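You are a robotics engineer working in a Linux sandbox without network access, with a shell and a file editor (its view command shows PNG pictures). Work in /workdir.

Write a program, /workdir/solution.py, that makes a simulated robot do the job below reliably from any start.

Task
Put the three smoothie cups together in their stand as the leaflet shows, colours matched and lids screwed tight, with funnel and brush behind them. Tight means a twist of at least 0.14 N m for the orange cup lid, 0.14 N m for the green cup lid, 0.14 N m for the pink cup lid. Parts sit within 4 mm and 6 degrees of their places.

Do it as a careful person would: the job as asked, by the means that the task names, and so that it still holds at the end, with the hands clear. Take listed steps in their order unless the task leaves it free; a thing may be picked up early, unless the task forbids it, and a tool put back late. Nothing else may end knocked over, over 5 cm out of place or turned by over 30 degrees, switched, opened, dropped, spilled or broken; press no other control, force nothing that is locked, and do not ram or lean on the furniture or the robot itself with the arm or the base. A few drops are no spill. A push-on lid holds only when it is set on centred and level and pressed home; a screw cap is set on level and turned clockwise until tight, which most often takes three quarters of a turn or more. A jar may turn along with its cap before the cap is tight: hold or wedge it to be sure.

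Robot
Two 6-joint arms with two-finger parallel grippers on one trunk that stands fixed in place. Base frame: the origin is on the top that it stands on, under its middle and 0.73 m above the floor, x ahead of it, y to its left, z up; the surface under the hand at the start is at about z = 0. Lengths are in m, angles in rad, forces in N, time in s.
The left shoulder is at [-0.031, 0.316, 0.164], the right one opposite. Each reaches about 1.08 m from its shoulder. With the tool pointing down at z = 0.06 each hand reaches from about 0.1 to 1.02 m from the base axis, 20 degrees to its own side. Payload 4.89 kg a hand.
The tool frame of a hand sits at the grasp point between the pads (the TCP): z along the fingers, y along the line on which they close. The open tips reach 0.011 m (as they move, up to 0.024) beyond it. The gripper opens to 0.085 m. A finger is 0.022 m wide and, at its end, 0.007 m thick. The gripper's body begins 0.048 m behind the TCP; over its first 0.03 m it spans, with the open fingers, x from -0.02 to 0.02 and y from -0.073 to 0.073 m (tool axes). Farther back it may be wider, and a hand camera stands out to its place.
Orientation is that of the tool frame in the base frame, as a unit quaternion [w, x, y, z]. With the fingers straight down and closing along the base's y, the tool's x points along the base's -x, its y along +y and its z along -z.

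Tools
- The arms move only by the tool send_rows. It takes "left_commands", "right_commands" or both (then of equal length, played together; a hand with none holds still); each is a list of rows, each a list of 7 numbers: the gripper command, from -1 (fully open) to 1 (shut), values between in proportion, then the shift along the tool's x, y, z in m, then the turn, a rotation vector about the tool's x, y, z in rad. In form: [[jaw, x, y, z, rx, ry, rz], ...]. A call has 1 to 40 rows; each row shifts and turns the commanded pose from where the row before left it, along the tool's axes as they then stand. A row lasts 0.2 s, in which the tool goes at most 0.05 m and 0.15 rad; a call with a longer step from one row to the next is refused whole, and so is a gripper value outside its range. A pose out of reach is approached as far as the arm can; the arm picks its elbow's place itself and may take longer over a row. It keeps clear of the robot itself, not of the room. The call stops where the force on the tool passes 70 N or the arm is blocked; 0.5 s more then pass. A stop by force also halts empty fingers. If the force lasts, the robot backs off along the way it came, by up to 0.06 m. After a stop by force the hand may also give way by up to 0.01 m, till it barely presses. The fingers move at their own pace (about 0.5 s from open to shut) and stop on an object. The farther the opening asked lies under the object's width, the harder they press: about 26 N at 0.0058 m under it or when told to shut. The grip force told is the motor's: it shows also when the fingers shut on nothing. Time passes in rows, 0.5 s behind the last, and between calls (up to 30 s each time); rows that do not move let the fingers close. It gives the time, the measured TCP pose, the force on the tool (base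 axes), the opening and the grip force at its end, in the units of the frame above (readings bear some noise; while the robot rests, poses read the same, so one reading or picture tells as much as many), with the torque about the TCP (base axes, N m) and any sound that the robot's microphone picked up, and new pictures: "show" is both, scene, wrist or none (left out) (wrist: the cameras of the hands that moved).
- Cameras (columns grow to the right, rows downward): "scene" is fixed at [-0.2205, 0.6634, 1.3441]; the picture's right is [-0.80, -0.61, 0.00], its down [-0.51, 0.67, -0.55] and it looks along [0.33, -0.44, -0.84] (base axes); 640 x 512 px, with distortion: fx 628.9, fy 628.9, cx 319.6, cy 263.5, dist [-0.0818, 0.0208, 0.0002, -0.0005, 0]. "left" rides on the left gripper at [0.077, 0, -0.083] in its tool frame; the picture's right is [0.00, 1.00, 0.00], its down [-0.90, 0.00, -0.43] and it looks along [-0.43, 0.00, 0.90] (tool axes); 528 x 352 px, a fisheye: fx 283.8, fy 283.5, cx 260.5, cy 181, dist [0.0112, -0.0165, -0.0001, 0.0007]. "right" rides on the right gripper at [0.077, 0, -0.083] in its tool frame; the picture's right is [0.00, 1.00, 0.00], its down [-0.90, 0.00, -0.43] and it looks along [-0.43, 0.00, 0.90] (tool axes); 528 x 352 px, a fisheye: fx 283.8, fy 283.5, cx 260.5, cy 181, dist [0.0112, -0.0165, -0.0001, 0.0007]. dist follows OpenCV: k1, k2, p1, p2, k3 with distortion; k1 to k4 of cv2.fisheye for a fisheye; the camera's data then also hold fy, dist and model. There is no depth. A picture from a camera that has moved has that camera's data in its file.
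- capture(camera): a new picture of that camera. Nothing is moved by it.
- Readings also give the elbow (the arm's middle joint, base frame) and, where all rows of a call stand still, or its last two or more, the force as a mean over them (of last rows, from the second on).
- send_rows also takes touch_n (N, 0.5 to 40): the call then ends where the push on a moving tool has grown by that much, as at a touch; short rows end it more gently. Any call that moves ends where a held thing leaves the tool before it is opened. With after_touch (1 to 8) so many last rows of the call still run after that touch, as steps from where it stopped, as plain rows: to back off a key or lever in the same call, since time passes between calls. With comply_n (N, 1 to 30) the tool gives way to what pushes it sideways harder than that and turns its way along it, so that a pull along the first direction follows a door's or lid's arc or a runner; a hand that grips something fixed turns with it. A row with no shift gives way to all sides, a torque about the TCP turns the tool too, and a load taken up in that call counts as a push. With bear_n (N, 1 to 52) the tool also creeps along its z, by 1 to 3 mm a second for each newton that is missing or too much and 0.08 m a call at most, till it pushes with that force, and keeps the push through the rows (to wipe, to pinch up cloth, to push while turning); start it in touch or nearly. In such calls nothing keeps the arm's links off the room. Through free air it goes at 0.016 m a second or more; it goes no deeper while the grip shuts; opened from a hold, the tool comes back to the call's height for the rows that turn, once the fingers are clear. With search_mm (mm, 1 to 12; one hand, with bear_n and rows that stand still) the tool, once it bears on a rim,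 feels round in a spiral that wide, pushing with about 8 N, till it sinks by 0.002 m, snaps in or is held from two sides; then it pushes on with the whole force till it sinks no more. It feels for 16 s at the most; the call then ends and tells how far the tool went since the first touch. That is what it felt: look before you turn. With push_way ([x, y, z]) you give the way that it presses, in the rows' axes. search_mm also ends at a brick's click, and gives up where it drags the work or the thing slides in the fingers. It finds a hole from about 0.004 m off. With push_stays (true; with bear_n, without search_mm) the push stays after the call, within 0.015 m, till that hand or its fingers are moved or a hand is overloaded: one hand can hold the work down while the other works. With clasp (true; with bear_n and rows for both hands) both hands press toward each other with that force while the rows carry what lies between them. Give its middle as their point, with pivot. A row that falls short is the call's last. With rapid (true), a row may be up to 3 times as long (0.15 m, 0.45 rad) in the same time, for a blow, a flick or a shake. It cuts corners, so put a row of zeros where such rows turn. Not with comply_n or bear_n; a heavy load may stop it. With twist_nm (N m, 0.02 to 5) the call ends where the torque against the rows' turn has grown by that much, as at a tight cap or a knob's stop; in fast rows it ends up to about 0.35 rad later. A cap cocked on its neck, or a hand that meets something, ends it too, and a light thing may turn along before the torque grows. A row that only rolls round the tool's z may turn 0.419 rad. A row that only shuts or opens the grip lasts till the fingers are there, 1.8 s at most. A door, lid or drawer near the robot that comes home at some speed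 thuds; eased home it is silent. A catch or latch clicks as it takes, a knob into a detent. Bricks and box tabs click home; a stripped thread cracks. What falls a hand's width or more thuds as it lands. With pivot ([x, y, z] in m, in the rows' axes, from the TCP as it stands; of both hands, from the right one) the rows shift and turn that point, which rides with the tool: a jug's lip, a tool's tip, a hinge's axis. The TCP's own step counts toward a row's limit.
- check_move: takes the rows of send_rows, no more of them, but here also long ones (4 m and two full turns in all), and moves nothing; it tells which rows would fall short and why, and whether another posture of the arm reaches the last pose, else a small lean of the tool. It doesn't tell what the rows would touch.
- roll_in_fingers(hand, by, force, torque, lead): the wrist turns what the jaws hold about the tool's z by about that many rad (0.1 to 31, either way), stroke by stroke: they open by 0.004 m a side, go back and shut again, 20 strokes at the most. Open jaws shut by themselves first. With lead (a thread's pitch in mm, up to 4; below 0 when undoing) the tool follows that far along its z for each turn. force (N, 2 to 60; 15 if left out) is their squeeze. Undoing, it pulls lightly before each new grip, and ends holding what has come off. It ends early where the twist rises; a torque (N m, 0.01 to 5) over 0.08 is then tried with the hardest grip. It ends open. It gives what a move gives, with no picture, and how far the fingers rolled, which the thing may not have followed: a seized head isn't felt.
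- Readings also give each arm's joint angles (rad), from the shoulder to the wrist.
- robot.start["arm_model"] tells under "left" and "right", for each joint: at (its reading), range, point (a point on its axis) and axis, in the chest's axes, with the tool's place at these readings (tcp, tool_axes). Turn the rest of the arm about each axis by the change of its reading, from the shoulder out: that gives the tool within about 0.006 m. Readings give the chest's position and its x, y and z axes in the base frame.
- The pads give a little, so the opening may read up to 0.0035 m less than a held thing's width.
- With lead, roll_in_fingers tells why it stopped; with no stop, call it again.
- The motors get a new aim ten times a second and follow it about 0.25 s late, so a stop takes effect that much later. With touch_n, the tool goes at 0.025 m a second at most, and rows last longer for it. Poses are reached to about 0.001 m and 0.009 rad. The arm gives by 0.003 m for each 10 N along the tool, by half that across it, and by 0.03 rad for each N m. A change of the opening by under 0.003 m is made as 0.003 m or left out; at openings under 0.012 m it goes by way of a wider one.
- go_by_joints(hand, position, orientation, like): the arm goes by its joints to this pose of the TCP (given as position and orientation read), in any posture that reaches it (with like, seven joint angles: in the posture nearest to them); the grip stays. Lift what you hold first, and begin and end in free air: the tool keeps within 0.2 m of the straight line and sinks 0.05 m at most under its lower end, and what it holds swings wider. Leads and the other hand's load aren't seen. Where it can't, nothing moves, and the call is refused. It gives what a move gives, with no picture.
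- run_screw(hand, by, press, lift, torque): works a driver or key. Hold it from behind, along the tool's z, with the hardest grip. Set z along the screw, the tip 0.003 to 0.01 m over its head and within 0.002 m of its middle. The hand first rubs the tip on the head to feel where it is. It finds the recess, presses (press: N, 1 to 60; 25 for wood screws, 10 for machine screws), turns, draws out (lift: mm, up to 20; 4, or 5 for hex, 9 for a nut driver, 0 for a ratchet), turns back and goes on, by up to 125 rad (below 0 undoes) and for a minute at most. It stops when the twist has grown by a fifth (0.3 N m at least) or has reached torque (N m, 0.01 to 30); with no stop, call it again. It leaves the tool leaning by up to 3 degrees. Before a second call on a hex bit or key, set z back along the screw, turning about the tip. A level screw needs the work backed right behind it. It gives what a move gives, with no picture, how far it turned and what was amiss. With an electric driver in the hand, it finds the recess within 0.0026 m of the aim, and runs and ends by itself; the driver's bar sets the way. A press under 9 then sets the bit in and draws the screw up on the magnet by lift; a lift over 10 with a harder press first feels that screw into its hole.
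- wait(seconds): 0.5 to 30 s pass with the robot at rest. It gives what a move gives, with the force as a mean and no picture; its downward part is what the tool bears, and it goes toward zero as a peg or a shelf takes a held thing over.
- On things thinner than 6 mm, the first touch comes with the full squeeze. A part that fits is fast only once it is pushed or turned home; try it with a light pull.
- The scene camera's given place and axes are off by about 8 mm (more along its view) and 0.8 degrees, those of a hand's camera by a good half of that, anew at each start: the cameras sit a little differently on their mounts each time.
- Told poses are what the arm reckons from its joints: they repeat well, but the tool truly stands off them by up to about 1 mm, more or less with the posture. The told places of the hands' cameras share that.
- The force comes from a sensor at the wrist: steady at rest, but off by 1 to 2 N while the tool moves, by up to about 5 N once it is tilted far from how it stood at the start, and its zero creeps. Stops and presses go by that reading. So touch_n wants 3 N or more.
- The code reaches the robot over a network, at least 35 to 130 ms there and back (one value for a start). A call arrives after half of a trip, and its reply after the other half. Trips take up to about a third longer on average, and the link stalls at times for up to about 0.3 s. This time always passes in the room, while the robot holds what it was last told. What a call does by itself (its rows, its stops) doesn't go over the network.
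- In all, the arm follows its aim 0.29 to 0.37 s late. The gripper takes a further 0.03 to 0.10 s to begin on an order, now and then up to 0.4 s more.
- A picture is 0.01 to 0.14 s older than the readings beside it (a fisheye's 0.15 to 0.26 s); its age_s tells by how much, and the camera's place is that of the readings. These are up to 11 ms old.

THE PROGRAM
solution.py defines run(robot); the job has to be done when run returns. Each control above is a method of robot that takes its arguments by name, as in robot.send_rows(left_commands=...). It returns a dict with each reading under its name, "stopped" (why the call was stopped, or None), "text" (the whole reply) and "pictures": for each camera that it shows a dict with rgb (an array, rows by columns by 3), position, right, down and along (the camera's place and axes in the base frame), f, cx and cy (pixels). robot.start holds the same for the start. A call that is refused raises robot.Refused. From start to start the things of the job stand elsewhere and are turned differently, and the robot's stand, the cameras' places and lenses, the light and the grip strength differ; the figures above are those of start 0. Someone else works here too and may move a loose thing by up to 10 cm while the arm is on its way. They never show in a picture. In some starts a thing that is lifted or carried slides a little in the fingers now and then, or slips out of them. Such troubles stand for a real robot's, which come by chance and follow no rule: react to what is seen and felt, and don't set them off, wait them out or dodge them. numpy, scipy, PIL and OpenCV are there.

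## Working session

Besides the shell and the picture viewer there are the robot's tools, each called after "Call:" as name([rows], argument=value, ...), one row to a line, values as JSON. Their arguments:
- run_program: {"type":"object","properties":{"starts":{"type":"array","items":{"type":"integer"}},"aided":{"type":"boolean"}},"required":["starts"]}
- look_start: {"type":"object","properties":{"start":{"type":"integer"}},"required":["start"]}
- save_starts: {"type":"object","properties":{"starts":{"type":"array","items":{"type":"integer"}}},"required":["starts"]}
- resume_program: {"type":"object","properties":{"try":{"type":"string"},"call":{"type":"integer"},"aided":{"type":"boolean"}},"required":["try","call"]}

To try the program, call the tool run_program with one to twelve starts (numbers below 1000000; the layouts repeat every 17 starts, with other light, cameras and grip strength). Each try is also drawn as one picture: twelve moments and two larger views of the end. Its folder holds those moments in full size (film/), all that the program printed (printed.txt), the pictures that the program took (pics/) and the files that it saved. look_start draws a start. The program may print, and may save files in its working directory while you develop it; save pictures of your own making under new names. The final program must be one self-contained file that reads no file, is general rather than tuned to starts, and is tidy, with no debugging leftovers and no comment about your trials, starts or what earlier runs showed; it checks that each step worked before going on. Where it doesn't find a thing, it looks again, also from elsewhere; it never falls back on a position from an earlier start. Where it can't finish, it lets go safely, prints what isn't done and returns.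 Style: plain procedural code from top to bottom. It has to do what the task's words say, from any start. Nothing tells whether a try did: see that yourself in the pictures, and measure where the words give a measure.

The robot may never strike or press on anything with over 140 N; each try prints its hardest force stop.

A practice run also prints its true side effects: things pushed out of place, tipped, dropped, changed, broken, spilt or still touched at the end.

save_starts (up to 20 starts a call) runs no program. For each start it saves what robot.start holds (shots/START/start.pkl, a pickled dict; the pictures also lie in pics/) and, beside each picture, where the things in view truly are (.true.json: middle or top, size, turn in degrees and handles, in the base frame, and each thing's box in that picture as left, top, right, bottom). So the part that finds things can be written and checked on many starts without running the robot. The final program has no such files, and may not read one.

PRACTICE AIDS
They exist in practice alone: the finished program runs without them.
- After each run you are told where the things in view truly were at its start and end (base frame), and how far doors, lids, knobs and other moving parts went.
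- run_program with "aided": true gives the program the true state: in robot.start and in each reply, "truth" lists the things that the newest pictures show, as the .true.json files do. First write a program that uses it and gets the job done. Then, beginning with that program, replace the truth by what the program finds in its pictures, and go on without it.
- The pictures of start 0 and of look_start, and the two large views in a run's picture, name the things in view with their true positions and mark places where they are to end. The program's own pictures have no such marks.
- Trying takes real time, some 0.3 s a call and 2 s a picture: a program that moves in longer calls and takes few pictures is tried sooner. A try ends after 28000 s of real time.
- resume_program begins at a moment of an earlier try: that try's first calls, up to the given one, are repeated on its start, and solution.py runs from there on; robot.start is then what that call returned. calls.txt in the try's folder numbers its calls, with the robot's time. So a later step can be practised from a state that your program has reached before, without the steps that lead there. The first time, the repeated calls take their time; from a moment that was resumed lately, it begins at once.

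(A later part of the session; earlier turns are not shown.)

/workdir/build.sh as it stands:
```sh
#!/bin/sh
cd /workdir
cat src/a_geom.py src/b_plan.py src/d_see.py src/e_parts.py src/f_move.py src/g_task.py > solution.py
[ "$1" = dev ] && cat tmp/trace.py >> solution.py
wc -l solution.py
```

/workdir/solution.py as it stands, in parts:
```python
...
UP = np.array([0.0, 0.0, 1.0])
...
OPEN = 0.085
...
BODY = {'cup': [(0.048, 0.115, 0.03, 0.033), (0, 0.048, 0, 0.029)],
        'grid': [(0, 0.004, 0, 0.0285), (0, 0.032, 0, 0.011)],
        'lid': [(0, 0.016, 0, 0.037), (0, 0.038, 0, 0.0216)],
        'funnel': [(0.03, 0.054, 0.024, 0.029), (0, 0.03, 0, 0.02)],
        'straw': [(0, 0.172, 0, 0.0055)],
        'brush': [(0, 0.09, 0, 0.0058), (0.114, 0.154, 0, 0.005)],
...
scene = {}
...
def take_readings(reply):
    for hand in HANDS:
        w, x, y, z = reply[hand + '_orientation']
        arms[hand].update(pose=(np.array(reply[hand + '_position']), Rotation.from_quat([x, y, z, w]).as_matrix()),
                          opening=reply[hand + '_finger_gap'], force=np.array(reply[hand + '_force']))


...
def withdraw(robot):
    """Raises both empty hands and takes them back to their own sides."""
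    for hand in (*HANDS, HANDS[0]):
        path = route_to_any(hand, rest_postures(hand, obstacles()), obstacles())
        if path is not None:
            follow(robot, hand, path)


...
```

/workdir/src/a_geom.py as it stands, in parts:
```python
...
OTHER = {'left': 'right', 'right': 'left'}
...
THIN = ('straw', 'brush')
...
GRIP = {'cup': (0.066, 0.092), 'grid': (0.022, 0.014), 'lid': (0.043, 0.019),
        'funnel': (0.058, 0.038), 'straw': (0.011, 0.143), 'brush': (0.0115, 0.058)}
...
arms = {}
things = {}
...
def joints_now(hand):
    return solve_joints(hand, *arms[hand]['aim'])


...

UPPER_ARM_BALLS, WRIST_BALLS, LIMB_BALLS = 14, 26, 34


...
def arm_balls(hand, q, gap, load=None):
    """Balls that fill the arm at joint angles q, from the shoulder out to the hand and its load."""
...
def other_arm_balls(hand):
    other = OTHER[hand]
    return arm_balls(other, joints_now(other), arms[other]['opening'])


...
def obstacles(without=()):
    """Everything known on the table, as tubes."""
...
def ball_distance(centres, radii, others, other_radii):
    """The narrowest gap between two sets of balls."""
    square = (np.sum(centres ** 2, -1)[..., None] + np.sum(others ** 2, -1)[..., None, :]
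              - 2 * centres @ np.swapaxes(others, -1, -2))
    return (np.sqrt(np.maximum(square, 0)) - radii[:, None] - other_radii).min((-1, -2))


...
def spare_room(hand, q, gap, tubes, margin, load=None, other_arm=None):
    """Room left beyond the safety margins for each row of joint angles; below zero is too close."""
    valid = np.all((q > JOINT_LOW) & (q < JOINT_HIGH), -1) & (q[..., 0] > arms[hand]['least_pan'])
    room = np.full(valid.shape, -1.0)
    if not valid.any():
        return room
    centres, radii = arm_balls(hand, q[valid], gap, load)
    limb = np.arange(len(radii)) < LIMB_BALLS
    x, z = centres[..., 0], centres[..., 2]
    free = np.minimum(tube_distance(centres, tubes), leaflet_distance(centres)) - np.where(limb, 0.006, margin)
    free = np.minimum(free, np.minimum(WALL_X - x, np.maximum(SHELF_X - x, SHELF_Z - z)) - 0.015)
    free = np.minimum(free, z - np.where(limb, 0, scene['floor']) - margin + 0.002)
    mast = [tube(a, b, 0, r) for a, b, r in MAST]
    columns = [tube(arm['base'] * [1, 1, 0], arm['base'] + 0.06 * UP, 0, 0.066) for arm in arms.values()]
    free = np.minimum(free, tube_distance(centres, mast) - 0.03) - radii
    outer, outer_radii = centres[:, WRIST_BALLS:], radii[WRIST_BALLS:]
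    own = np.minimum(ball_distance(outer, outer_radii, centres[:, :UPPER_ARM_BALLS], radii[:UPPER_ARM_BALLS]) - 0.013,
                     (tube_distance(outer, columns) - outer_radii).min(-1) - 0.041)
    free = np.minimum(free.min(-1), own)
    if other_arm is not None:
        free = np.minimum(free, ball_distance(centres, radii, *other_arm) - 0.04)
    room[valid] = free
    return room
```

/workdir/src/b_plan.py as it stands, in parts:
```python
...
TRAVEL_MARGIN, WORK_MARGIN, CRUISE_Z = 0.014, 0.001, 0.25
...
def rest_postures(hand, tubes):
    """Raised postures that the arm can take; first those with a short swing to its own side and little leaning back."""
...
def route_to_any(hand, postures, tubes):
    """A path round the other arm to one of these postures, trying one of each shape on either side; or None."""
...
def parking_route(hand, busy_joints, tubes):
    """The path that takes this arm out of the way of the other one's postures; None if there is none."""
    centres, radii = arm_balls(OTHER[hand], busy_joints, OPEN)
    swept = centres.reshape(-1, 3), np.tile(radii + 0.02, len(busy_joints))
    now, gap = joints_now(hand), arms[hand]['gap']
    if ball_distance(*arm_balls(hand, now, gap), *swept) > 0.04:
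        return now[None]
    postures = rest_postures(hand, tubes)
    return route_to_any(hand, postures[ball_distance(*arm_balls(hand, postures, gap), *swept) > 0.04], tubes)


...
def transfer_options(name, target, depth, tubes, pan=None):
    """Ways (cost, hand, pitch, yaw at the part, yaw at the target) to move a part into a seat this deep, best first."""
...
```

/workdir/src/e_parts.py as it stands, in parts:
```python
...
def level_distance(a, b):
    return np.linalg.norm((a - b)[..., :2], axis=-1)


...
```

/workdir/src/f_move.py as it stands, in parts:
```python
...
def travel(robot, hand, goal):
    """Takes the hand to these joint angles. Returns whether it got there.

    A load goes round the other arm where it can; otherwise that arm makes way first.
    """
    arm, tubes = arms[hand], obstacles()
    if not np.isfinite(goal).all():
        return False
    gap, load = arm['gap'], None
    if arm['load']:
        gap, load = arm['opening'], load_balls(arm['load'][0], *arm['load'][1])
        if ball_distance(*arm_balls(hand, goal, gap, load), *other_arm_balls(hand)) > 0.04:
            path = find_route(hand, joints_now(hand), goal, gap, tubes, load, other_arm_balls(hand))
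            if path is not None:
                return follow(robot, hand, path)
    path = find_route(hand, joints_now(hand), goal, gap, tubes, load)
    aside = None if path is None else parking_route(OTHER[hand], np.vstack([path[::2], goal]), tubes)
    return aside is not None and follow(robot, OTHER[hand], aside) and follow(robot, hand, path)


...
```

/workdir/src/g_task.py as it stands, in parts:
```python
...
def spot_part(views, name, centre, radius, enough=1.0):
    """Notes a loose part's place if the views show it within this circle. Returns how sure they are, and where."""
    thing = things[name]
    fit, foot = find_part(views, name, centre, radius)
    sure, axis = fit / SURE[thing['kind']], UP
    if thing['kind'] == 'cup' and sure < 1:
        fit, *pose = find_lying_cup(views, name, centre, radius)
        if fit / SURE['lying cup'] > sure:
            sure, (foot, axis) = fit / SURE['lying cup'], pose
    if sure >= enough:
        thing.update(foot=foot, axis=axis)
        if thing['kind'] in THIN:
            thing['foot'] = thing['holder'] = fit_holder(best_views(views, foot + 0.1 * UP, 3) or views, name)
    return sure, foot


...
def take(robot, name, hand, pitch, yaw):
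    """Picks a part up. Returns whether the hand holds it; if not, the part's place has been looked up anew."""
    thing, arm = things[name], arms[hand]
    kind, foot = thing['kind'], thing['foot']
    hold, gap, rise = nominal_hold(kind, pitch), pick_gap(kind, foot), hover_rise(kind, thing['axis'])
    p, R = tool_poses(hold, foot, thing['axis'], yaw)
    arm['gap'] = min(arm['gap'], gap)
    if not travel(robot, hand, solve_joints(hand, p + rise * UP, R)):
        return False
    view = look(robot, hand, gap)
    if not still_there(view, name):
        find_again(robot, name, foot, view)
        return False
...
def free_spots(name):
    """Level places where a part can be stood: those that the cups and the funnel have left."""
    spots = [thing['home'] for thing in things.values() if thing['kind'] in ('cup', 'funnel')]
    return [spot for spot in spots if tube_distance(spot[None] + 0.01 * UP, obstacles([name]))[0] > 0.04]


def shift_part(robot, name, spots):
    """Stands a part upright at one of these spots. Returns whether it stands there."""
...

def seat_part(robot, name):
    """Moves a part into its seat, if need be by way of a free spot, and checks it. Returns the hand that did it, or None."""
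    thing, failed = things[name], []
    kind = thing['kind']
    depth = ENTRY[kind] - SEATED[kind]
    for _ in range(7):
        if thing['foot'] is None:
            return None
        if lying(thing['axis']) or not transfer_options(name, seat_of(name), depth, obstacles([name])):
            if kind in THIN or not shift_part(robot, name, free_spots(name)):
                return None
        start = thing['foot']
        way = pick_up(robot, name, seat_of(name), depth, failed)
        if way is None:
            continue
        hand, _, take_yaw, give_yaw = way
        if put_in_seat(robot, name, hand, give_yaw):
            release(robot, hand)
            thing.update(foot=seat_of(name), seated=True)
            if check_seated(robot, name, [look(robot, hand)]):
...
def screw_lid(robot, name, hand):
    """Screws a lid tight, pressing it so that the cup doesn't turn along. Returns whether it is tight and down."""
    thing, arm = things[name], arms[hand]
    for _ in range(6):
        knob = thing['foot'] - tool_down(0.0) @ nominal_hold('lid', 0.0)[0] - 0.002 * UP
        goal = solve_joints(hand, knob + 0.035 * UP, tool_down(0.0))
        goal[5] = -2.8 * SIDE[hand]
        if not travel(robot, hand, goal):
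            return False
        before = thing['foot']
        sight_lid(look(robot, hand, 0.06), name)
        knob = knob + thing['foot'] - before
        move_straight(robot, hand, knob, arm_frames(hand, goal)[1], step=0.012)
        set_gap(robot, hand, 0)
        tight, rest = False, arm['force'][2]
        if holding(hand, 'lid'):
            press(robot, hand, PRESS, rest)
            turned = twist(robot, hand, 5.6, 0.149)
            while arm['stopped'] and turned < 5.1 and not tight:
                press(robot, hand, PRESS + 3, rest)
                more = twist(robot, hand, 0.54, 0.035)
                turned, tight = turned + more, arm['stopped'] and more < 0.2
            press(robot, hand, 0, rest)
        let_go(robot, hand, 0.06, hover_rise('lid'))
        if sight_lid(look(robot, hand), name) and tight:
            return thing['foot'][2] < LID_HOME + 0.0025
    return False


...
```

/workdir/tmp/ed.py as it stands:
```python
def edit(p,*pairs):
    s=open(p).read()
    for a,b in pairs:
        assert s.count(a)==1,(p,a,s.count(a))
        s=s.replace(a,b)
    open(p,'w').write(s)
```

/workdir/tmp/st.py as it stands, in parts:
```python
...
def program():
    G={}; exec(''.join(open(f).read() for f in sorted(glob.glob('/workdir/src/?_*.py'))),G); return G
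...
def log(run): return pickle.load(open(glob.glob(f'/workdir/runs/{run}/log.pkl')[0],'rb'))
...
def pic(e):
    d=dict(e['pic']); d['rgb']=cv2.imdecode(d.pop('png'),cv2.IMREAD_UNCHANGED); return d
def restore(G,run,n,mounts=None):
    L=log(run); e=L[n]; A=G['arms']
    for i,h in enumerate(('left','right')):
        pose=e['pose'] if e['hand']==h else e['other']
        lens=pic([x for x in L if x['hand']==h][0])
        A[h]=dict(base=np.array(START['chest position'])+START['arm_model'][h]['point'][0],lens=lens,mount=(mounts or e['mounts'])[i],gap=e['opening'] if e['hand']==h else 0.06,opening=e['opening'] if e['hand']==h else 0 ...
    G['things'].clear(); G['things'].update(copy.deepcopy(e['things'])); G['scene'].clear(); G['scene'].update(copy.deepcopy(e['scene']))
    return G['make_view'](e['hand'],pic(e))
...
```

View /workdir/runs/025_start116/film.png

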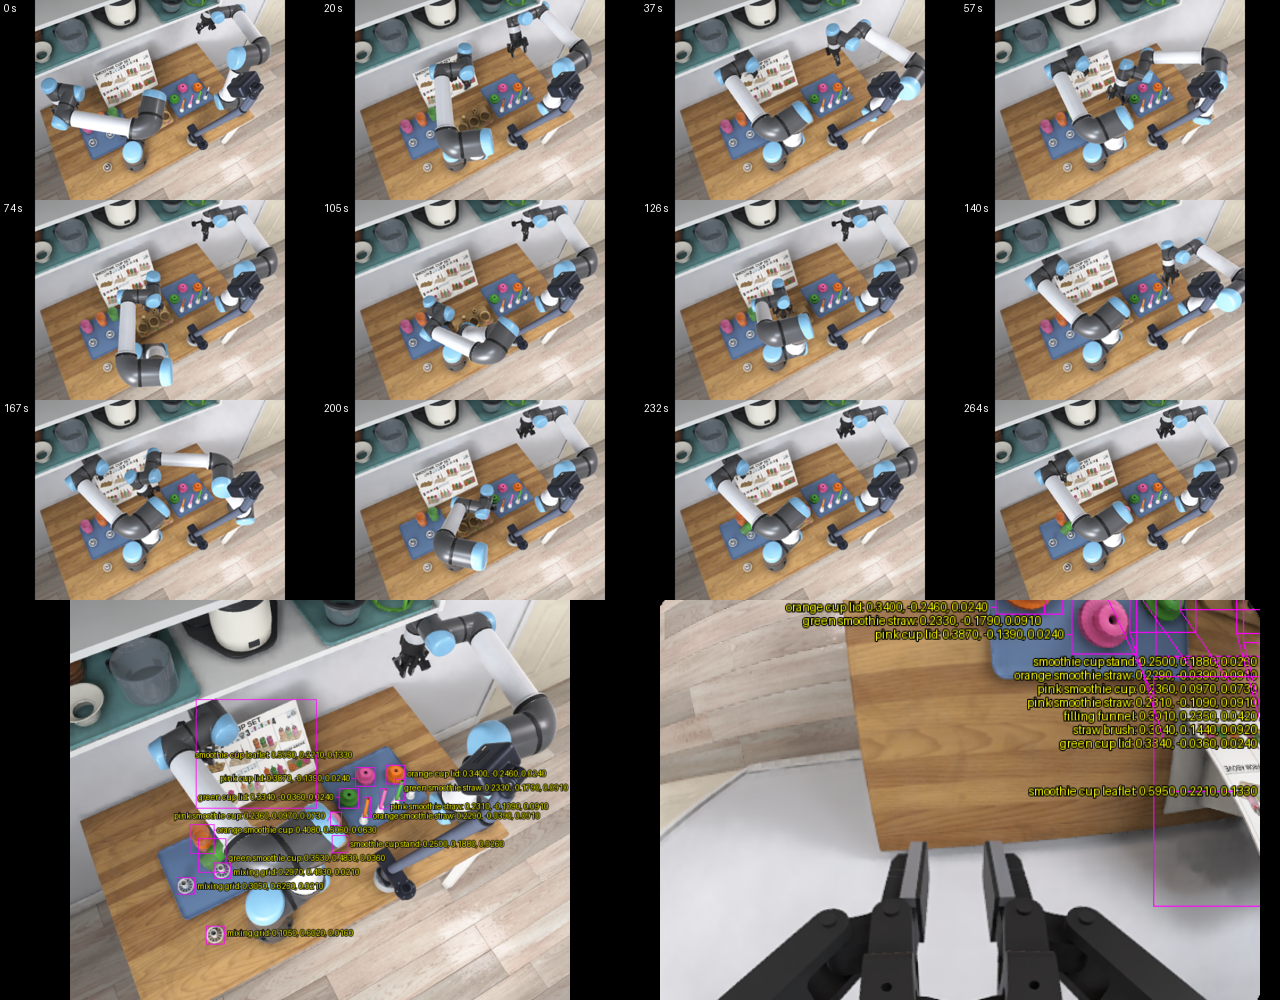

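```bash
cd /workdir && for r in 025_start26 025_start109 025_start111; do echo == $r; grep -n -A38 "^screw_lid orange lid" runs/$r/trace.txt | cut -c1-200 | grep -v "fit \|refit"; done
```

```text
== 025_start26
665:screw_lid orange lid right
666-  travel right [1.0973 0.4346 1.4204 1.8550 1.5708 -2.8000]
667-    #229 t412 l x2  at [0.0884, 0.8882, 0.3533] err [0.0, -0.1, 0.3] F [-0.5, 0.6, 0.0] gap 0.0304  
668-    #230 t418 r x24  at [0.2399, 0.224, 0.1982] err [0.4, -0.3, 0.6] F [0.2, -0.3, -0.3] gap 0.0553  
669-  travel  -> True  0.1s
670-  #231 t419 r x2  at [0.24, 0.224, 0.1981] err [0.5, -0.3, 0.5] F [0.1, -0.2, -0.4] gap 0.0599  
671-  VIEW 59
675-  sight_lid view59 orange lid -> True  0.2s
676-  #233 t421 r x4  at [0.2377, 0.2206, 0.162] err [-1.1, -0.6, -0.0] F [0.1, 0.1, 0.1] gap 0.0599  
677-  #234 t422 r x2  at [0.2382, 0.2204, 0.1624] err [-0.6, -0.8, 0.4] F [0.0, -0.3, -0.1] gap 0.0432  
678-  #235 t424 r x3  at [0.2386, 0.2217, 0.1619] err [-0.2, 0.5, 10.4] F [-2.0, -3.9, 22.8] gap 0.0432  
679-  #236 t425 r x1  at [0.2387, 0.2216, 0.1616] err [0.1, -0.1, 3.3] F [-1.8, -4.2, 29.0] gap 0.0432  
680-  #237 t426 r x1  at [0.2388, 0.2218, 0.1616] err [0.2, 0.1, 5.1] F [-2.7, -3.7, 30.9] gap 0.0432  
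681-    #238 t434 r x37 twist_nm at [0.2397, 0.2216, 0.1579] err [0.9, -0.2, -0.2] F [-0.2, -5.8, 33.8] gap 0.0432  
682-  twist right 5.600 0.149 -> 5.513  0.0s
683-  #239 t435 r x3  at [0.2391, 0.2211, 0.158] err [0.3, -0.7, -10.3] F [1.7, -1.2, 10.2] gap 0.0432  
684-  #240 t436 r x1  at [0.239, 0.2213, 0.1581] err [-0.1, 0.2, -3.0] F [1.7, -1.5, 4.5] gap 0.0432  
685-  #241 t438 r x2  at [0.239, 0.2213, 0.1581] err [-0.1, 0.2, -3.0] F [0.2, -0.3, -0.1] gap 0.0605  
686-  #242 t439 r x2  at [0.2385, 0.2207, 0.2051] err [-0.6, -0.4, -5.0] F [0.3, -0.2, -0.4] gap 0.0605  
687-  #243 t440 r x2  at [0.2385, 0.2206, 0.2047] err [0.0, -0.1, -0.4] F [0.1, -0.1, -0.3] gap 0.0605  
688-  VIEW 60
692-  sight_lid view60 orange lid -> True  0.2s
693-  travel right [1.0946 0.4320 1.4344 1.8664 1.5708 -2.8000]
694-  travel  -> False  2.0s
695-screw_lid  -> False  2.7s
696-look_at [0.2632 0.1321 0.1200] 0.300
697-  travel right [0.9680 0.1199 1.5867 1.8954 1.5043 2.8069]
698-  travel  -> False  1.8s
699-  travel right [0.9532 0.1232 1.5767 1.8637 1.4555 2.5335]
700-  travel  -> False  1.7s
701-  travel left [0.5375 -0.3232 1.8844 1.3686 1.5167 0.2704]
702-    #245 t451 r x24  at [0.5257, -0.3537, 0.3537] err [1.2, 0.9, 0.7] F [0.1, 0.5, -0.3] gap 0.0605  
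703-    #246 t459 l x35  at [0.2507, 0.1353, 0.3165] err [0.7, -0.3, 2.1] F [-1.3, 0.7, 0.7] gap 0.0304  
== 025_start109
664:screw_lid orange lid right
665-  travel right [1.0714 0.5918 1.1777 1.7694 1.5708 -2.8000]
666-    #228 t390 l x2  at [0.5094, 0.2861, 0.352] err [-0.3, 0.2, -1.2] F [-0.6, 0.3, 0.5] gap 0.0308  
667-    #229 t396 r x26  at [0.2877, 0.2769, 0.1973] err [-0.3, -0.5, -0.3] F [-0.2, 0.1, 0.1] gap 0.0547  
668-  travel  -> True  0.2s
669-  #230 t397 r x2  at [0.2876, 0.2769, 0.1974] err [-0.4, -0.5, -0.2] F [0.1, 0.4, 0.2] gap 0.0600  
670-  VIEW 59
674-  sight_lid view59 orange lid -> True  0.2s
675-  #232 t398 r x3  at [0.2899, 0.2776, 0.1631] err [1.1, -0.1, 0.6] F [-0.1, 0.3, 0.3] gap 0.0600  
676-  #233 t400 r x2  at [0.2898, 0.2776, 0.1634] err [1.0, -0.1, 0.9] F [-0.2, 0.6, 0.6] gap 0.0435  
677-  #234 t402 r x3  at [0.2894, 0.2783, 0.1628] err [0.6, 0.6, 10.8] F [-2.3, -2.4, 19.7] gap 0.0435  
678-  #235 t402 r x1  at [0.2896, 0.2783, 0.1612] err [0.2, 0.0, 3.2] F [-2.1, -2.0, 27.1] gap 0.0432  
679-  #236 t403 r x1  at [0.2897, 0.2784, 0.1612] err [0.3, 0.1, 5.7] F [-2.2, -2.4, 31.9] gap 0.0432  
680-    #237 t411 r x37 twist_nm at [0.2898, 0.2797, 0.1577] err [0.1, 1.3, 0.0] F [-2.2, 0.2, 31.2] gap 0.0432  
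681-  twist right 5.600 0.149 -> 5.509  0.0s
682-  #238 t412 r x2  at [0.2898, 0.2793, 0.1578] err [0.1, 0.9, -9.1] F [-0.9, 2.3, 13.8] gap 0.0432  
683-  #239 t413 r x1  at [0.2897, 0.2788, 0.158] err [-0.1, -0.5, -3.8] F [-0.3, 1.9, 5.9] gap 0.0432  
684-  #240 t414 r x1  at [0.2897, 0.2787, 0.158] err [-0.1, -0.6, -5.3] F [-0.2, 1.9, 4.3] gap 0.0432  
685-  #241 t416 r x2  at [0.2897, 0.2786, 0.158] err [0.0, -0.1, 0.0] F [0.0, 0.0, -0.2] gap 0.0604  
686-  #242 t417 r x2  at [0.2894, 0.2777, 0.2054] err [-0.3, -1.0, -1.6] F [0.4, 0.4, -0.2] gap 0.0604  
687-  #243 t418 r x2  at [0.2894, 0.2777, 0.2051] err [-0.3, -1.0, -1.9] F [0.2, 0.3, -0.1] gap 0.0604  
688-  VIEW 60
692-  sight_lid view60 orange lid -> True  0.2s
693-  travel right [1.0701 0.5976 1.1774 1.7749 1.5708 -2.8000]
694-  travel  -> False  2.5s
695-screw_lid  -> False  3.2s
696-look_at [0.2948 0.1854 0.1200] 0.300
697-  travel left [0.3585 -0.3699 1.9128 1.3438 1.5516 0.0948]
698-    #245 t430 r x37  at [0.3835, -0.333, 0.3327] err [0.6, 0.4, 0.1] F [0.6, -0.2, 0.1] gap 0.0604  
699-    #246 t433 l x11  at [0.2813, 0.1891, 0.313] err [-0.3, 0.2, -1.4] F [-0.2, -0.8, 0.4] gap 0.0308  
700-  travel  -> True  1.0s
701-  #247 t434 l x2  at [0.2813, 0.1892, 0.313] err [-0.3, 0.3, -1.4] F [-0.4, -1.1, 0.5] gap 0.0852  
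702-  VIEW 61
== 025_start111
737:screw_lid orange lid right
738-  travel right [1.0942 0.4338 1.4219 1.8557 1.5708 -2.8000]
739-    #254 t443 l x2  at [0.0851, 0.8865, 0.3537] err [-3.2, -1.5, 0.6] F [0.3, -0.1, 1.0] gap 0.0305  
740-    #255 t449 r x24  at [0.2411, 0.2225, 0.1981] err [-0.2, -0.6, 0.5] F [0.1, 0.1, 0.7] gap 0.0551  
741-  travel  -> True  0.1s
742-  #256 t450 r x2  at [0.2411, 0.2225, 0.198] err [-0.2, -0.6, 0.4] F [-0.2, 0.0, 1.0] gap 0.0599  
743-  VIEW 66
747-  sight_lid view66 orange lid -> True  0.2s
748-  #258 t452 r x3  at [0.2418, 0.2228, 0.1623] err [0.4, 0.6, -0.4] F [0.3, -0.3, 0.8] gap 0.0599  
749-  #259 t453 r x2  at [0.2416, 0.2228, 0.1627] err [0.2, 0.6, 0.0] F [-0.3, -0.5, 0.7] gap 0.0432  
750-  #260 t454 r x3  at [0.2422, 0.2235, 0.1624] err [0.8, 1.3, 10.2] F [-1.5, -3.1, 21.0] gap 0.0432  
751-  #261 t455 r x1  at [0.242, 0.2235, 0.1616] err [-0.2, 0.0, 3.6] F [-1.5, -4.0, 29.5] gap 0.0432  
752-  #262 t456 r x1  at [0.2422, 0.2235, 0.1615] err [0.0, 0.0, 5.4] F [-2.7, -3.1, 33.9] gap 0.0432  
753-    #263 t464 r x37 twist_nm at [0.2418, 0.224, 0.1577] err [-0.4, 0.5, -0.3] F [-2.0, -3.1, 34.5] gap 0.0432  
754-  twist right 5.600 0.149 -> 5.508  0.0s
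755-  #264 t466 r x3  at [0.2418, 0.2236, 0.1578] err [-0.4, 0.1, -10.3] F [-0.5, 0.4, 13.5] gap 0.0432  
756-  #265 t466 r x1  at [0.2417, 0.2234, 0.1581] err [-0.1, -0.2, -3.5] F [0.0, 1.2, 5.4] gap 0.0432  
757-  #266 t468 r x2  at [0.2417, 0.2234, 0.1582] err [-0.1, -0.2, -3.4] F [-0.2, -0.2, 0.8] gap 0.0605  
758-  #267 t469 r x2  at [0.2418, 0.2229, 0.2052] err [0.0, -0.7, -5.4] F [-0.3, -0.5, 0.0] gap 0.0605  
759-  #268 t470 r x2  at [0.242, 0.2228, 0.205] err [0.2, -0.1, -0.2] F [-0.3, -0.5, -0.1] gap 0.0605  
760-  VIEW 67
764-  sight_lid view67 orange lid -> True  0.2s
765-  travel right [1.0931 0.4372 1.4257 1.8629 1.5708 -2.8000]
766-  travel  -> False  2.0s
767-screw_lid  -> False  2.7s
768-look_at [0.2637 0.1340 0.1200] 0.300
769-  travel right [0.9695 0.1256 1.5806 1.8951 1.5046 2.8084]
770-  travel  -> False  1.8s
771-  travel right [0.9548 0.1288 1.5706 1.8634 1.4558 2.5351]
772-  travel  -> False  1.8s
773-  travel left [0.5311 -0.3269 1.8870 1.3671 1.5179 0.2642]
774-    #270 t482 r x24  at [0.5231, -0.3549, 0.3533] err [-1.3, -0.0, 0.2] F [0.1, -0.1, 0.8] gap 0.0605  
775-    #271 t490 l x35  at [0.2482, 0.1358, 0.3151] err [-2.3, -1.8, 0.7] F [-0.1, 0.3, 0.8] gap 0.0305  
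```

```bash
cd /workdir && export OMP_NUM_THREADS=1 && cat > tmp/t_scr.py <<'E'
import sys; sys.path.insert(0,'/workdir/tmp')
import st, numpy as np
G=st.program()
def why(hand,q,gap,tubes,margin,load=None):
    g=G; centres,radii=g['arm_balls'](hand,q,gap,load); arms=g['arms']
    limb=np.arange(len(radii))<g['LIMB_BALLS']; x,z=centres[...,0],centres[...,2]
    d={}
    d['things']=g['tube_distance'](centres,tubes)-np.where(limb,0.006,margin)-radii
    d['leaf']=g['leaflet_distance'](centres)-np.where(limb,0.006,margin)-radii
    d['wall']=np.minimum(g['WALL_X']-x,np.maximum(g['SHELF_X']-x,g['SHELF_Z']-z))-0.015-radii
    d['floor']=z-np.where(limb,0,g['scene']['floor'])-margin+0.002-radii
    d['mast']=g['tube_distance'](centres,[g['tube'](a,b,0,r) for a,b,r in g['MAST']])-0.03-radii
    columns=[g['tube'](a['base']*[1,1,0],a['base']+0.06*g['UP'],0,0.066) for a in arms.values()]
    d['col']=np.where(np.arange(len(radii))>=26,g['tube_distance'](centres,columns)-radii-0.041,1)
    return ' '.join('%s %.3f(%d)'%(k,v.min(),np.unravel_index(v.argmin(),v.shape)[-1]) for k,v in d.items())
if __name__=='__main__':
  for run,n,goal in (('025_start26',60,[1.0946,0.4320,1.4344,1.8664,1.5708,-2.8]),('025_start109',60,[1.0701,0.5976,1.1774,1.7749,1.5708,-2.8])):
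    st.restore(G,run,n); goal=np.array(goal); q=G['joints_now']('right'); tubes=G['obstacles']()
    print(q.round(3),G['joints_now']('left').round(3))
    path=G['find_route']('right',q,goal,0.06,tubes)
    print('route',path is not None)
    P=G['joint_path']('right',[q,goal]); print(G['spare_room']('right',P,0.06,tubes,0.014).round(3)); print(why('right',P,0.06,tubes,0.014))
    if path is not None: print('park',G['parking_route']('left',np.vstack([path[::2],goal]),tubes))
E
python tmp/t_scr.py
```

```text
[1.094 0.421 1.421 1.842 1.566 2.716] [-1.798 -0.1    1.649  1.55   1.574 -0.002]
route True
[0.012 0.012 0.012 0.011 0.011 0.011 0.011 0.011 0.01  0.01  0.01  0.01
 0.01  0.01  0.009 0.009 0.009 0.009 0.008 0.008 0.008 0.008 0.008 0.007
 0.007 0.007 0.007 0.006 0.006 0.006 0.006 0.006 0.005 0.005 0.005 0.005
 0.005 0.004 0.004 0.004 0.004 0.004 0.004 0.003 0.003 0.003 0.003]
things 0.003(42) leaf 0.204(34) wall 0.108(17) floor 0.069(0) mast 0.095(13) col 0.083(34)
park None
[1.07  0.589 1.162 1.753 1.571 2.715] [-0.003 -0.102  1.654  1.553  1.569  0.053]
route True
[0.012 0.012 0.012 0.011 0.011 0.011 0.011 0.011 0.01  0.01  0.01  0.01
 0.01  0.009 0.009 0.009 0.009 0.009 0.008 0.008 0.008 0.008 0.007 0.007
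 0.007 0.007 0.006 0.006 0.006 0.006 0.005 0.005 0.005 0.005 0.005 0.004
 0.004 0.004 0.004 0.004 0.003 0.003 0.003 0.003 0.003 0.003 0.002]
things 0.002(57) leaf 0.215(34) wall 0.114(14) floor 0.069(0) mast 0.069(13) col 0.084(34)
park None
```

```bash
cd /workdir && export OMP_NUM_THREADS=1 && python - <<'E'
import sys; sys.path.insert(0,'tmp')
from ed import edit
edit('src/a_geom.py',("ball_distance(centres, radii, *other_arm) - 0.04)","ball_distance(centres, radii, *other_arm) - ARM_MARGIN)"),
("UPPER_ARM_BALLS, WRIST_BALLS, LIMB_BALLS = 14, 26, 34\n","# How many of an arm's balls, counted from the shoulder, lie before the elbow, the wrist and the hand.\nUPPER_ARM_BALLS, WRIST_BALLS, LIMB_BALLS = 14, 26, 34\nARM_MARGIN = 0.025\n"))
edit('src/b_plan.py',("""    swept = centres.reshape(-1, 3), np.tile(radii + 0.02, len(busy_joints))
    now, gap = joints_now(hand), arms[hand]['gap']
    if ball_distance(*arm_balls(hand, now, gap), *swept) > 0.04:
        return now[None]
    postures = rest_postures(hand, tubes)
    return route_to_any(hand, postures[ball_distance(*arm_balls(hand, postures, gap), *swept) > 0.04], tubes)
""","""    swept = centres.reshape(-1, 3), np.tile(radii, len(busy_joints))
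    now, gap = joints_now(hand), arms[hand]['gap']
    for margin in (2 * ARM_MARGIN, ARM_MARGIN):
        if ball_distance(*arm_balls(hand, now, gap), *swept) > margin:
            return now[None]
        postures = rest_postures(hand, tubes)
        path = route_to_any(hand, postures[ball_distance(*arm_balls(hand, postures, gap), *swept) > margin], tubes)
        if path is not None:
            return path
    return None
"""))
edit('src/f_move.py',("*other_arm_balls(hand)) > 0.04:","*other_arm_balls(hand)) > ARM_MARGIN:"))
edit('src/g_task.py',
("""    thing, arm = things[name], arms[hand]
    for _ in range(6):
        knob =""","""    thing = things[name]
    for _ in range(7):
        arm = arms[hand]
        knob ="""),
("""        if not travel(robot, hand, goal):
            return False
        before = thing['foot']
        sight_lid""","""        if spare_room(hand, goal[None], 0.06, obstacles(), WORK_MARGIN)[0] < 0 or not travel(robot, hand, goal):
            hand = OTHER[hand]
            continue
        before = thing['foot']
        sight_lid"""),
("""            if kind in THIN or not shift_part(robot, name, free_spots(name)):
                return None
        start""","""            if shift_part(robot, name, free_spots(name)) or make_way(robot, name):
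                continue
            return None
        start"""),
("""    \"\"\"Level places where a part can be stood: those that the cups and the funnel have left.\"\"\"
    spots = [thing['home'] for thing in things.values() if thing['kind'] in ('cup', 'funnel')]
""","""    \"\"\"Level places that other parts have left, where this one can be stood; a thin part can't stand.\"\"\"
    spots = [thing['home'] for thing in things.values() if thing['kind'] not in THIN and things[name]['kind'] not in THIN]
"""),
("""def seat_part(robot, name):
""","""def make_way(robot, name):
    \"\"\"Moves one of the loose parts that hem this one in to a free spot. Returns whether it did.\"\"\"
    if things[name]['foot'] is None:
        return False
    grip = things[name]['foot'] + GRIP[things[name]['kind']][1] * things[name]['axis']
    distances = {other: level_distance(thing['foot'], grip) for other, thing in things.items()
                 if other != name and thing['foot'] is not None and not thing['seated']}
    return any(shift_part(robot, other, [spot for spot in free_spots(other) if level_distance(spot, grip) > 0.1])
               for other in sorted(distances, key=distances.get) if distances[other] < 0.1)


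def seat_part(robot, name):
"""),
("""    for _ in range(7):
        if thing['foot'] is None:
            return None
""","""    for _ in range(10):
        if thing['foot'] is None:
            return None
"""))
E
cat > tmp/t_ly2.py <<'E'
import sys,time; sys.path.insert(0,'/workdir/tmp')
import st, numpy as np
G=st.program(); globals().update({k:v for k,v in G.items() if k!='run'})
st.restore(G,'025_start116',31); things=G['things']
for n,t in things.items(): print(n,t['foot'].round(3),t['axis'].round(2),t['seated'])
for n in ('green cup','orange cup','first grid'):
    for s in free_spots(n):
        o=transfer_options(n,s,0,obstacles([n])); print(n,s.round(3),len(o),o[:1])
for w in (['orange cup'],['first grid'],['orange cup','first grid']):
    print(w,[len(transfer_options('green cup',s,0,obstacles(['green cup']+w))) for s in free_spots('green cup')])
print([len(transfer_options('first grid',s,0,obstacles(['first grid','orange cup']))) for s in free_spots('first grid')])
E
python tmp/t_ly2.py; python - <<'E'
import sys; sys.path.insert(0,'/workdir/tmp')
import st,cv2,numpy as np
L=st.log('025_start116')
cv2.imwrite('/workdir/tmp/v.png',np.hstack([st.pic(L[n])['rgb'][...,::-1] for n in (29,30)]))
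E
```

```text
orange lid [ 0.34  -0.246  0.005] [0. 0. 1.] False
green lid [ 0.333 -0.035  0.005] [0. 0. 1.] False
pink lid [ 0.386 -0.14   0.005] [0. 0. 1.] False
orange straw [ 0.228 -0.038  0.005] [0. 0. 1.] False
green straw [ 0.233 -0.179  0.005] [0. 0. 1.] False
pink straw [ 0.231 -0.109  0.005] [0. 0. 1.] False
orange cup [0.407 0.505 0.005] [0. 0. 1.] False
green cup [0.377 0.429 0.033] [-0.43  0.9  -0.  ] False
pink cup [0.236 0.098 0.015] [0. 0. 1.] True
brush [0.304 0.145 0.015] [0. 0. 1.] True
funnel [0.3   0.235 0.015] [0. 0. 1.] True
first grid [0.295 0.492 0.005] [0. 0. 1.] False
second grid [0.304 0.625 0.005] [0. 0. 1.] False
third grid [0.102 0.604 0.   ] [0. 0. 1.] False
green cup [0.404 0.415 0.005] 0 []
green cup [0.403 0.624 0.   ] 0 []
green cup [0.248 0.416 0.005] 0 []
orange cup [0.403 0.624 0.   ] 33 [(np.float64(0.39948337505722226), 'left', 0, np.float64(0.5235987755982988), np.float64(0.7853981633974483))]
orange cup [0.248 0.416 0.005] 45 [(np.float64(0.7079169076509645), 'left', -0.3, np.float64(0.5235987755982988), np.float64(0.2617993877991494))]
first grid [0.403 0.624 0.   ] 0 []
first grid [0.248 0.416 0.005] 0 []
['orange cup'] [0, 0, 0]
['first grid'] [7, 7, 7]
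['orange cup', 'first grid'] [7, 7, 7]
[0, 0]
```

View /workdir/tmp/v.png

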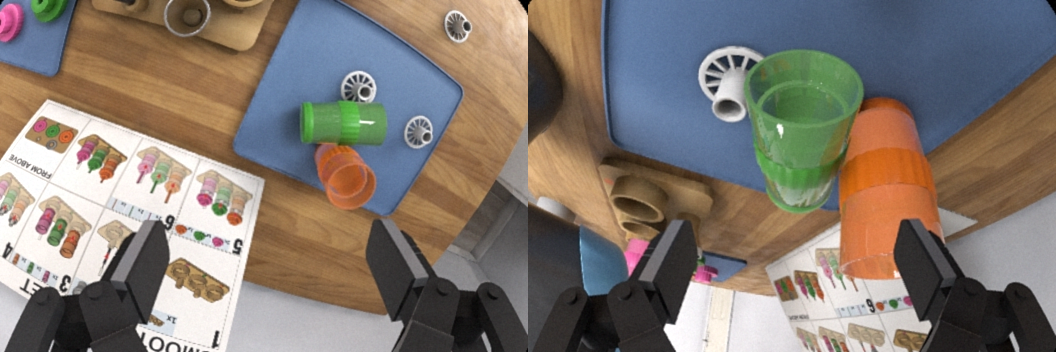

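```bash
cd /workdir && export OMP_NUM_THREADS=1 && grep -n -B8 -A3 "VIEW 3[5678]$" runs/020_start53/trace.txt | cut -c1-170 | grep "#\|VIEW"; sed -n '138,146p' runs/020_start53/calls.txt | cut -c1-150
cat > tmp/resume.py <<'E'
"""build solution.py that restores the state of RUN at VIEW and runs BODY"""
import sys,pickle,base64,subprocess,zlib; sys.path.insert(0,'/workdir/tmp')
import st, numpy as np
run,n,body=sys.argv[1],int(sys.argv[2]),sys.argv[3]
G=st.program(); st.restore(G,run,n)
for a in G['arms'].values():
    a['lens']=dict(a['lens'],rgb=np.zeros_like(a['lens']['rgb']))
blob=base64.b64encode(zlib.compress(pickle.dumps((G['arms'],G['things'],G['scene'])))).decode()
subprocess.run(['/workdir/build.sh'])
s=open('/workdir/solution.py').read()
s+='''
def run(robot):
    import pickle,base64,zlib
    a,t,sc=pickle.loads(zlib.decompress(base64.b64decode(%r)))
    arms.update(a); things.update(t); scene.update(sc); scene['floor']=0
    take_readings(robot.start)
    for arm in arms.values(): arm['aim']=arm['pose']; arm['gap']=min(arm['opening'],OPEN); arm['load']=None
    for th in things.values(): th.setdefault('axis',UP)
%s
    withdraw(robot)
'''%(blob,'\n'.join('    '+l for l in body.split(';;')))
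open('/workdir/solution.py','w').write(s+open('/workdir/tmp/trace.py').read())
E
python - <<'E'
import sys; sys.path.insert(0,'/workdir/tmp')
import st
L=st.log('020_start53')
for n in (36,37,38): print(n,L[n]['hand'],L[n]['tag'],{k:(None if t['foot'] is None else t['foot'].round(3).tolist(),t['seated'],t['place']) for k,t in L[n]['things'].items() if 'cup' in k}, list(L[n]['things']['orange cup']))
E
```

```text
368-      #126 t226 l x1  at [0.23, -0.0005, 0.1595] err [-0.6, -0.0, 0.1] F [0.0, 0.3, -0.4] gap 0.0653  
369-      #127 t229 l x9 touch_n at [0.2302, -0.0009, 0.1252] err [-0.4, -0.4, 5.8] F [-0.2, -0.1, 0.9] gap 0.0653 stopped in row 9 (left hand): the force on the tool cha
372-  #128 t230 l x2  at [0.2302, -0.0009, 0.1252] err [0.0, 0.0, 0.0] F [-0.2, 0.2, 0.7] gap 0.0785  
373-  #129 t232 l x3  at [0.2307, -0.0005, 0.178] err [0.5, 0.4, -0.2] F [-0.8, -0.1, -0.3] gap 0.0785  
374-  #130 t233 l x2  at [0.2305, -0.0005, 0.1779] err [0.3, 0.4, -0.3] F [-0.8, 0.1, -0.1] gap 0.0785  
375:  VIEW 35
389-      #132 t239 l x17  at [0.3894, 0.2954, 0.1673] err [-0.2, 0.2, -0.4] F [-0.7, 0.1, 0.5] gap 0.0785  
391-    #133 t240 l x2  at [0.3893, 0.2952, 0.1672] err [-0.3, 0.0, -0.5] F [-0.3, 0.3, 0.3] gap 0.0853  
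392:    VIEW 36
395-    #135 t242 l x1  at [0.3893, 0.2952, 0.1672] err [-0.3, 0.6, -0.5] F [-0.4, 0.3, 0.4] gap 0.0853  
396-    #136 t243 l x4  at [0.3898, 0.2951, 0.1145] err [0.2, 0.5, -0.2] F [-0.4, 0.2, 0.7] gap 0.0853  
397-    #137 t245 l x2  at [0.3895, 0.2949, 0.115] err [-0.1, 0.3, 0.3] F [-0.7, -0.4, 3.3] gap 0.0653  
398:    VIEW 37
400-    #139 t246 l x2  at [0.389, 0.295, 0.1441] err [-0.5, 0.1, -0.9] F [-0.6, 0.1, -1.4] gap 0.0653  
405-        #140 t249 l x11  at [0.2373, 0.167, 0.3238] err [2.4, 0.4, -1.2] F [-0.4, 0.6, 0.0] gap 0.0047 stopped in row 11 (left hand): the held thing left the tool; th
409-  #141 t251 l x2  at [0.2375, 0.1674, 0.3235] err [0.2, 0.4, -0.3] F [-0.3, 0.2, 0.1] gap 0.0853  
410-  #142 t252 l x3  at [0.2375, 0.167, 0.3769] err [0.2, 0.0, 0.1] F [-0.4, 0.6, -0.4] gap 0.0853  
411-  #143 t253 l x2  at [0.2375, 0.167, 0.3767] err [0.2, 0.0, -0.1] F [-0.5, 0.5, -0.3] gap 0.0853  
412:  VIEW 38
138 244.9 s capture
139 246.1 s send_rows
140 249.2 s send_rows
141 250.9 s send_rows
142 252.3 s send_rows
143 253.4 s send_rows
144 253.5 s capture
145 255.8 s send_rows
146 256.9 s send_rows
36 left move_part orange cup/take orange cup {'orange cup': ([0.39, 0.295, 0.005], False, (0.09, -0.017)), 'green cup': ([0.23, -0.001, 0.015], True, (0.0, -0.017)), 'pink cup': ([0.225, -0.09, 0.015], True, (-0.09, -0.017))} ['kind', 'colour', 'foot', 'axis', 'seated', 'place', 'onto', 'loose']
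37 left move_part orange cup/take orange cup {'orange cup': ([0.39, 0.295, 0.005], False, (0.09, -0.017)), 'green cup': ([0.23, -0.001, 0.015], True, (0.0, -0.017)), 'pink cup': ([0.225, -0.09, 0.015], True, (-0.09, -0.017))} ['kind', 'colour', 'foot', 'axis', 'seated', 'place', 'onto', 'loose']
38 left move_part orange cup {'orange cup': (None, False, (0.09, -0.017)), 'green cup': ([0.23, -0.001, 0.015], True, (0.0, -0.017)), 'pink cup': ([0.225, -0.09, 0.015], True, (-0.09, -0.017))} ['kind', 'colour', 'foot', 'axis', 'seated', 'place', 'onto', 'loose']
```

```bash
cd /workdir && export OMP_NUM_THREADS=1 && python - <<'E'
import sys; sys.path.insert(0,'tmp')
from ed import edit
edit('tmp/resume.py',("for a in G['arms'].values():\n","first=[e for e in st.log(run) if all(t['foot'] is not None for t in e['things'].values())][0]\nfor k,t in G['things'].items(): t.setdefault('home',first['things'][k]['foot'])\nfor a in G['arms'].values():\n"))
E
python tmp/resume.py 020_start53 38 "print(find_again(robot,'orange cup',arms['left']['pose'][0],look(robot,'left')));;print(seat_part(robot,'orange cup'))"
```

```text
1566 solution.py
```

Call:
resume_program(try="020_start53", call=144, aided=true)

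```text
start 53: the program ran to its end; ended at 340 s after 55 calls; force stops 0; side effects: none; picture: runs/026_start53/film.png
truly, at the start (base frame, m): smoothie cup stand middle [0.247, -0.002, 0.026], turned -93.0 degrees; orange smoothie cup middle [0.39, 0.294, 0.063], turned 87.0 degrees; mixing grid middle [0.305, 0.425, 0.021], turned -90.0 degrees; orange smoothie straw middle [0.225, -0.233, 0.091], turned -92.0 degrees; green smoothie cup middle [0.413, 0.196, 0.063], turned -79.0 degrees; mixing grid middle [0.089, 0.254, 0.016], turned 61.0 degrees; green smoothie straw middle [0.221, -0.373, 0.091], turned -92.0 degrees; pink smoothie cup middle [0.405, 0.415, 0.063], turned -90.0 degrees; mixing grid middle [0.305, 0.295, 0.021], turned -90.0 degrees; pink smoothie straw middle [0.223, -0.303, 0.091], turned -92.0 degrees; filling funnel middle [0.25, 0.215, 0.032], turned -90.0 degrees; straw brush middle [0.219, -0.443, 0.082], turned -92.0 degrees; orange cup lid middle [0.338, -0.458, 0.024], turned -150.0 degrees; green cup lid middle [0.33, -0.237, 0.024], turned -92.0 degrees; pink cup lid middle [0.377, -0.343, 0.024], turned -92.0 degrees; smoothie cup leaflet middle [0.584, 0.001, 0.133], turned -90.0 degrees
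truly, at the end (base frame, m): smoothie cup stand middle [0.247, -0.002, 0.026], turned -93.0 degrees; orange smoothie cup middle [0.236, 0.088, 0.073], turned 84.0 degrees; mixing grid middle [0.305, 0.425, 0.021], turned -90.0 degrees; orange smoothie straw middle [0.225, -0.234, 0.091], turned -92.0 degrees; green smoothie cup middle [0.23, -0.001, 0.073], turned -108.0 degrees; mixing grid middle [0.089, 0.254, 0.016], turned 61.0 degrees; green smoothie straw middle [0.221, -0.374, 0.091], turned -92.0 degrees; pink smoothie cup middle [0.225, -0.091, 0.073], turned 167.0 degrees; mixing grid middle [0.305, 0.295, 0.021], turned -90.0 degrees; pink smoothie straw middle [0.223, -0.304, 0.091], turned -92.0 degrees; filling funnel middle [0.302, 0.04, 0.042], turned -108.0 degrees; straw brush middle [0.297, -0.049, 0.092], turned -47.0 degrees; orange cup lid middle [0.338, -0.458, 0.024], turned -150.0 degrees; green cup lid middle [0.33, -0.237, 0.024], turned -92.0 degrees; pink cup lid middle [0.377, -0.343, 0.024], turned -92.0 degrees; juicing machine parts tray middle [0.568, 0.318, 0.745], turned 90.0 degrees
True
left
t 340 calls 55 views 13 again:orange cup:True | STOP#11:stopped in row 5 (left hand):  | travel@set_down orange cup | slid:cup:[-6, 1, 4]
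```

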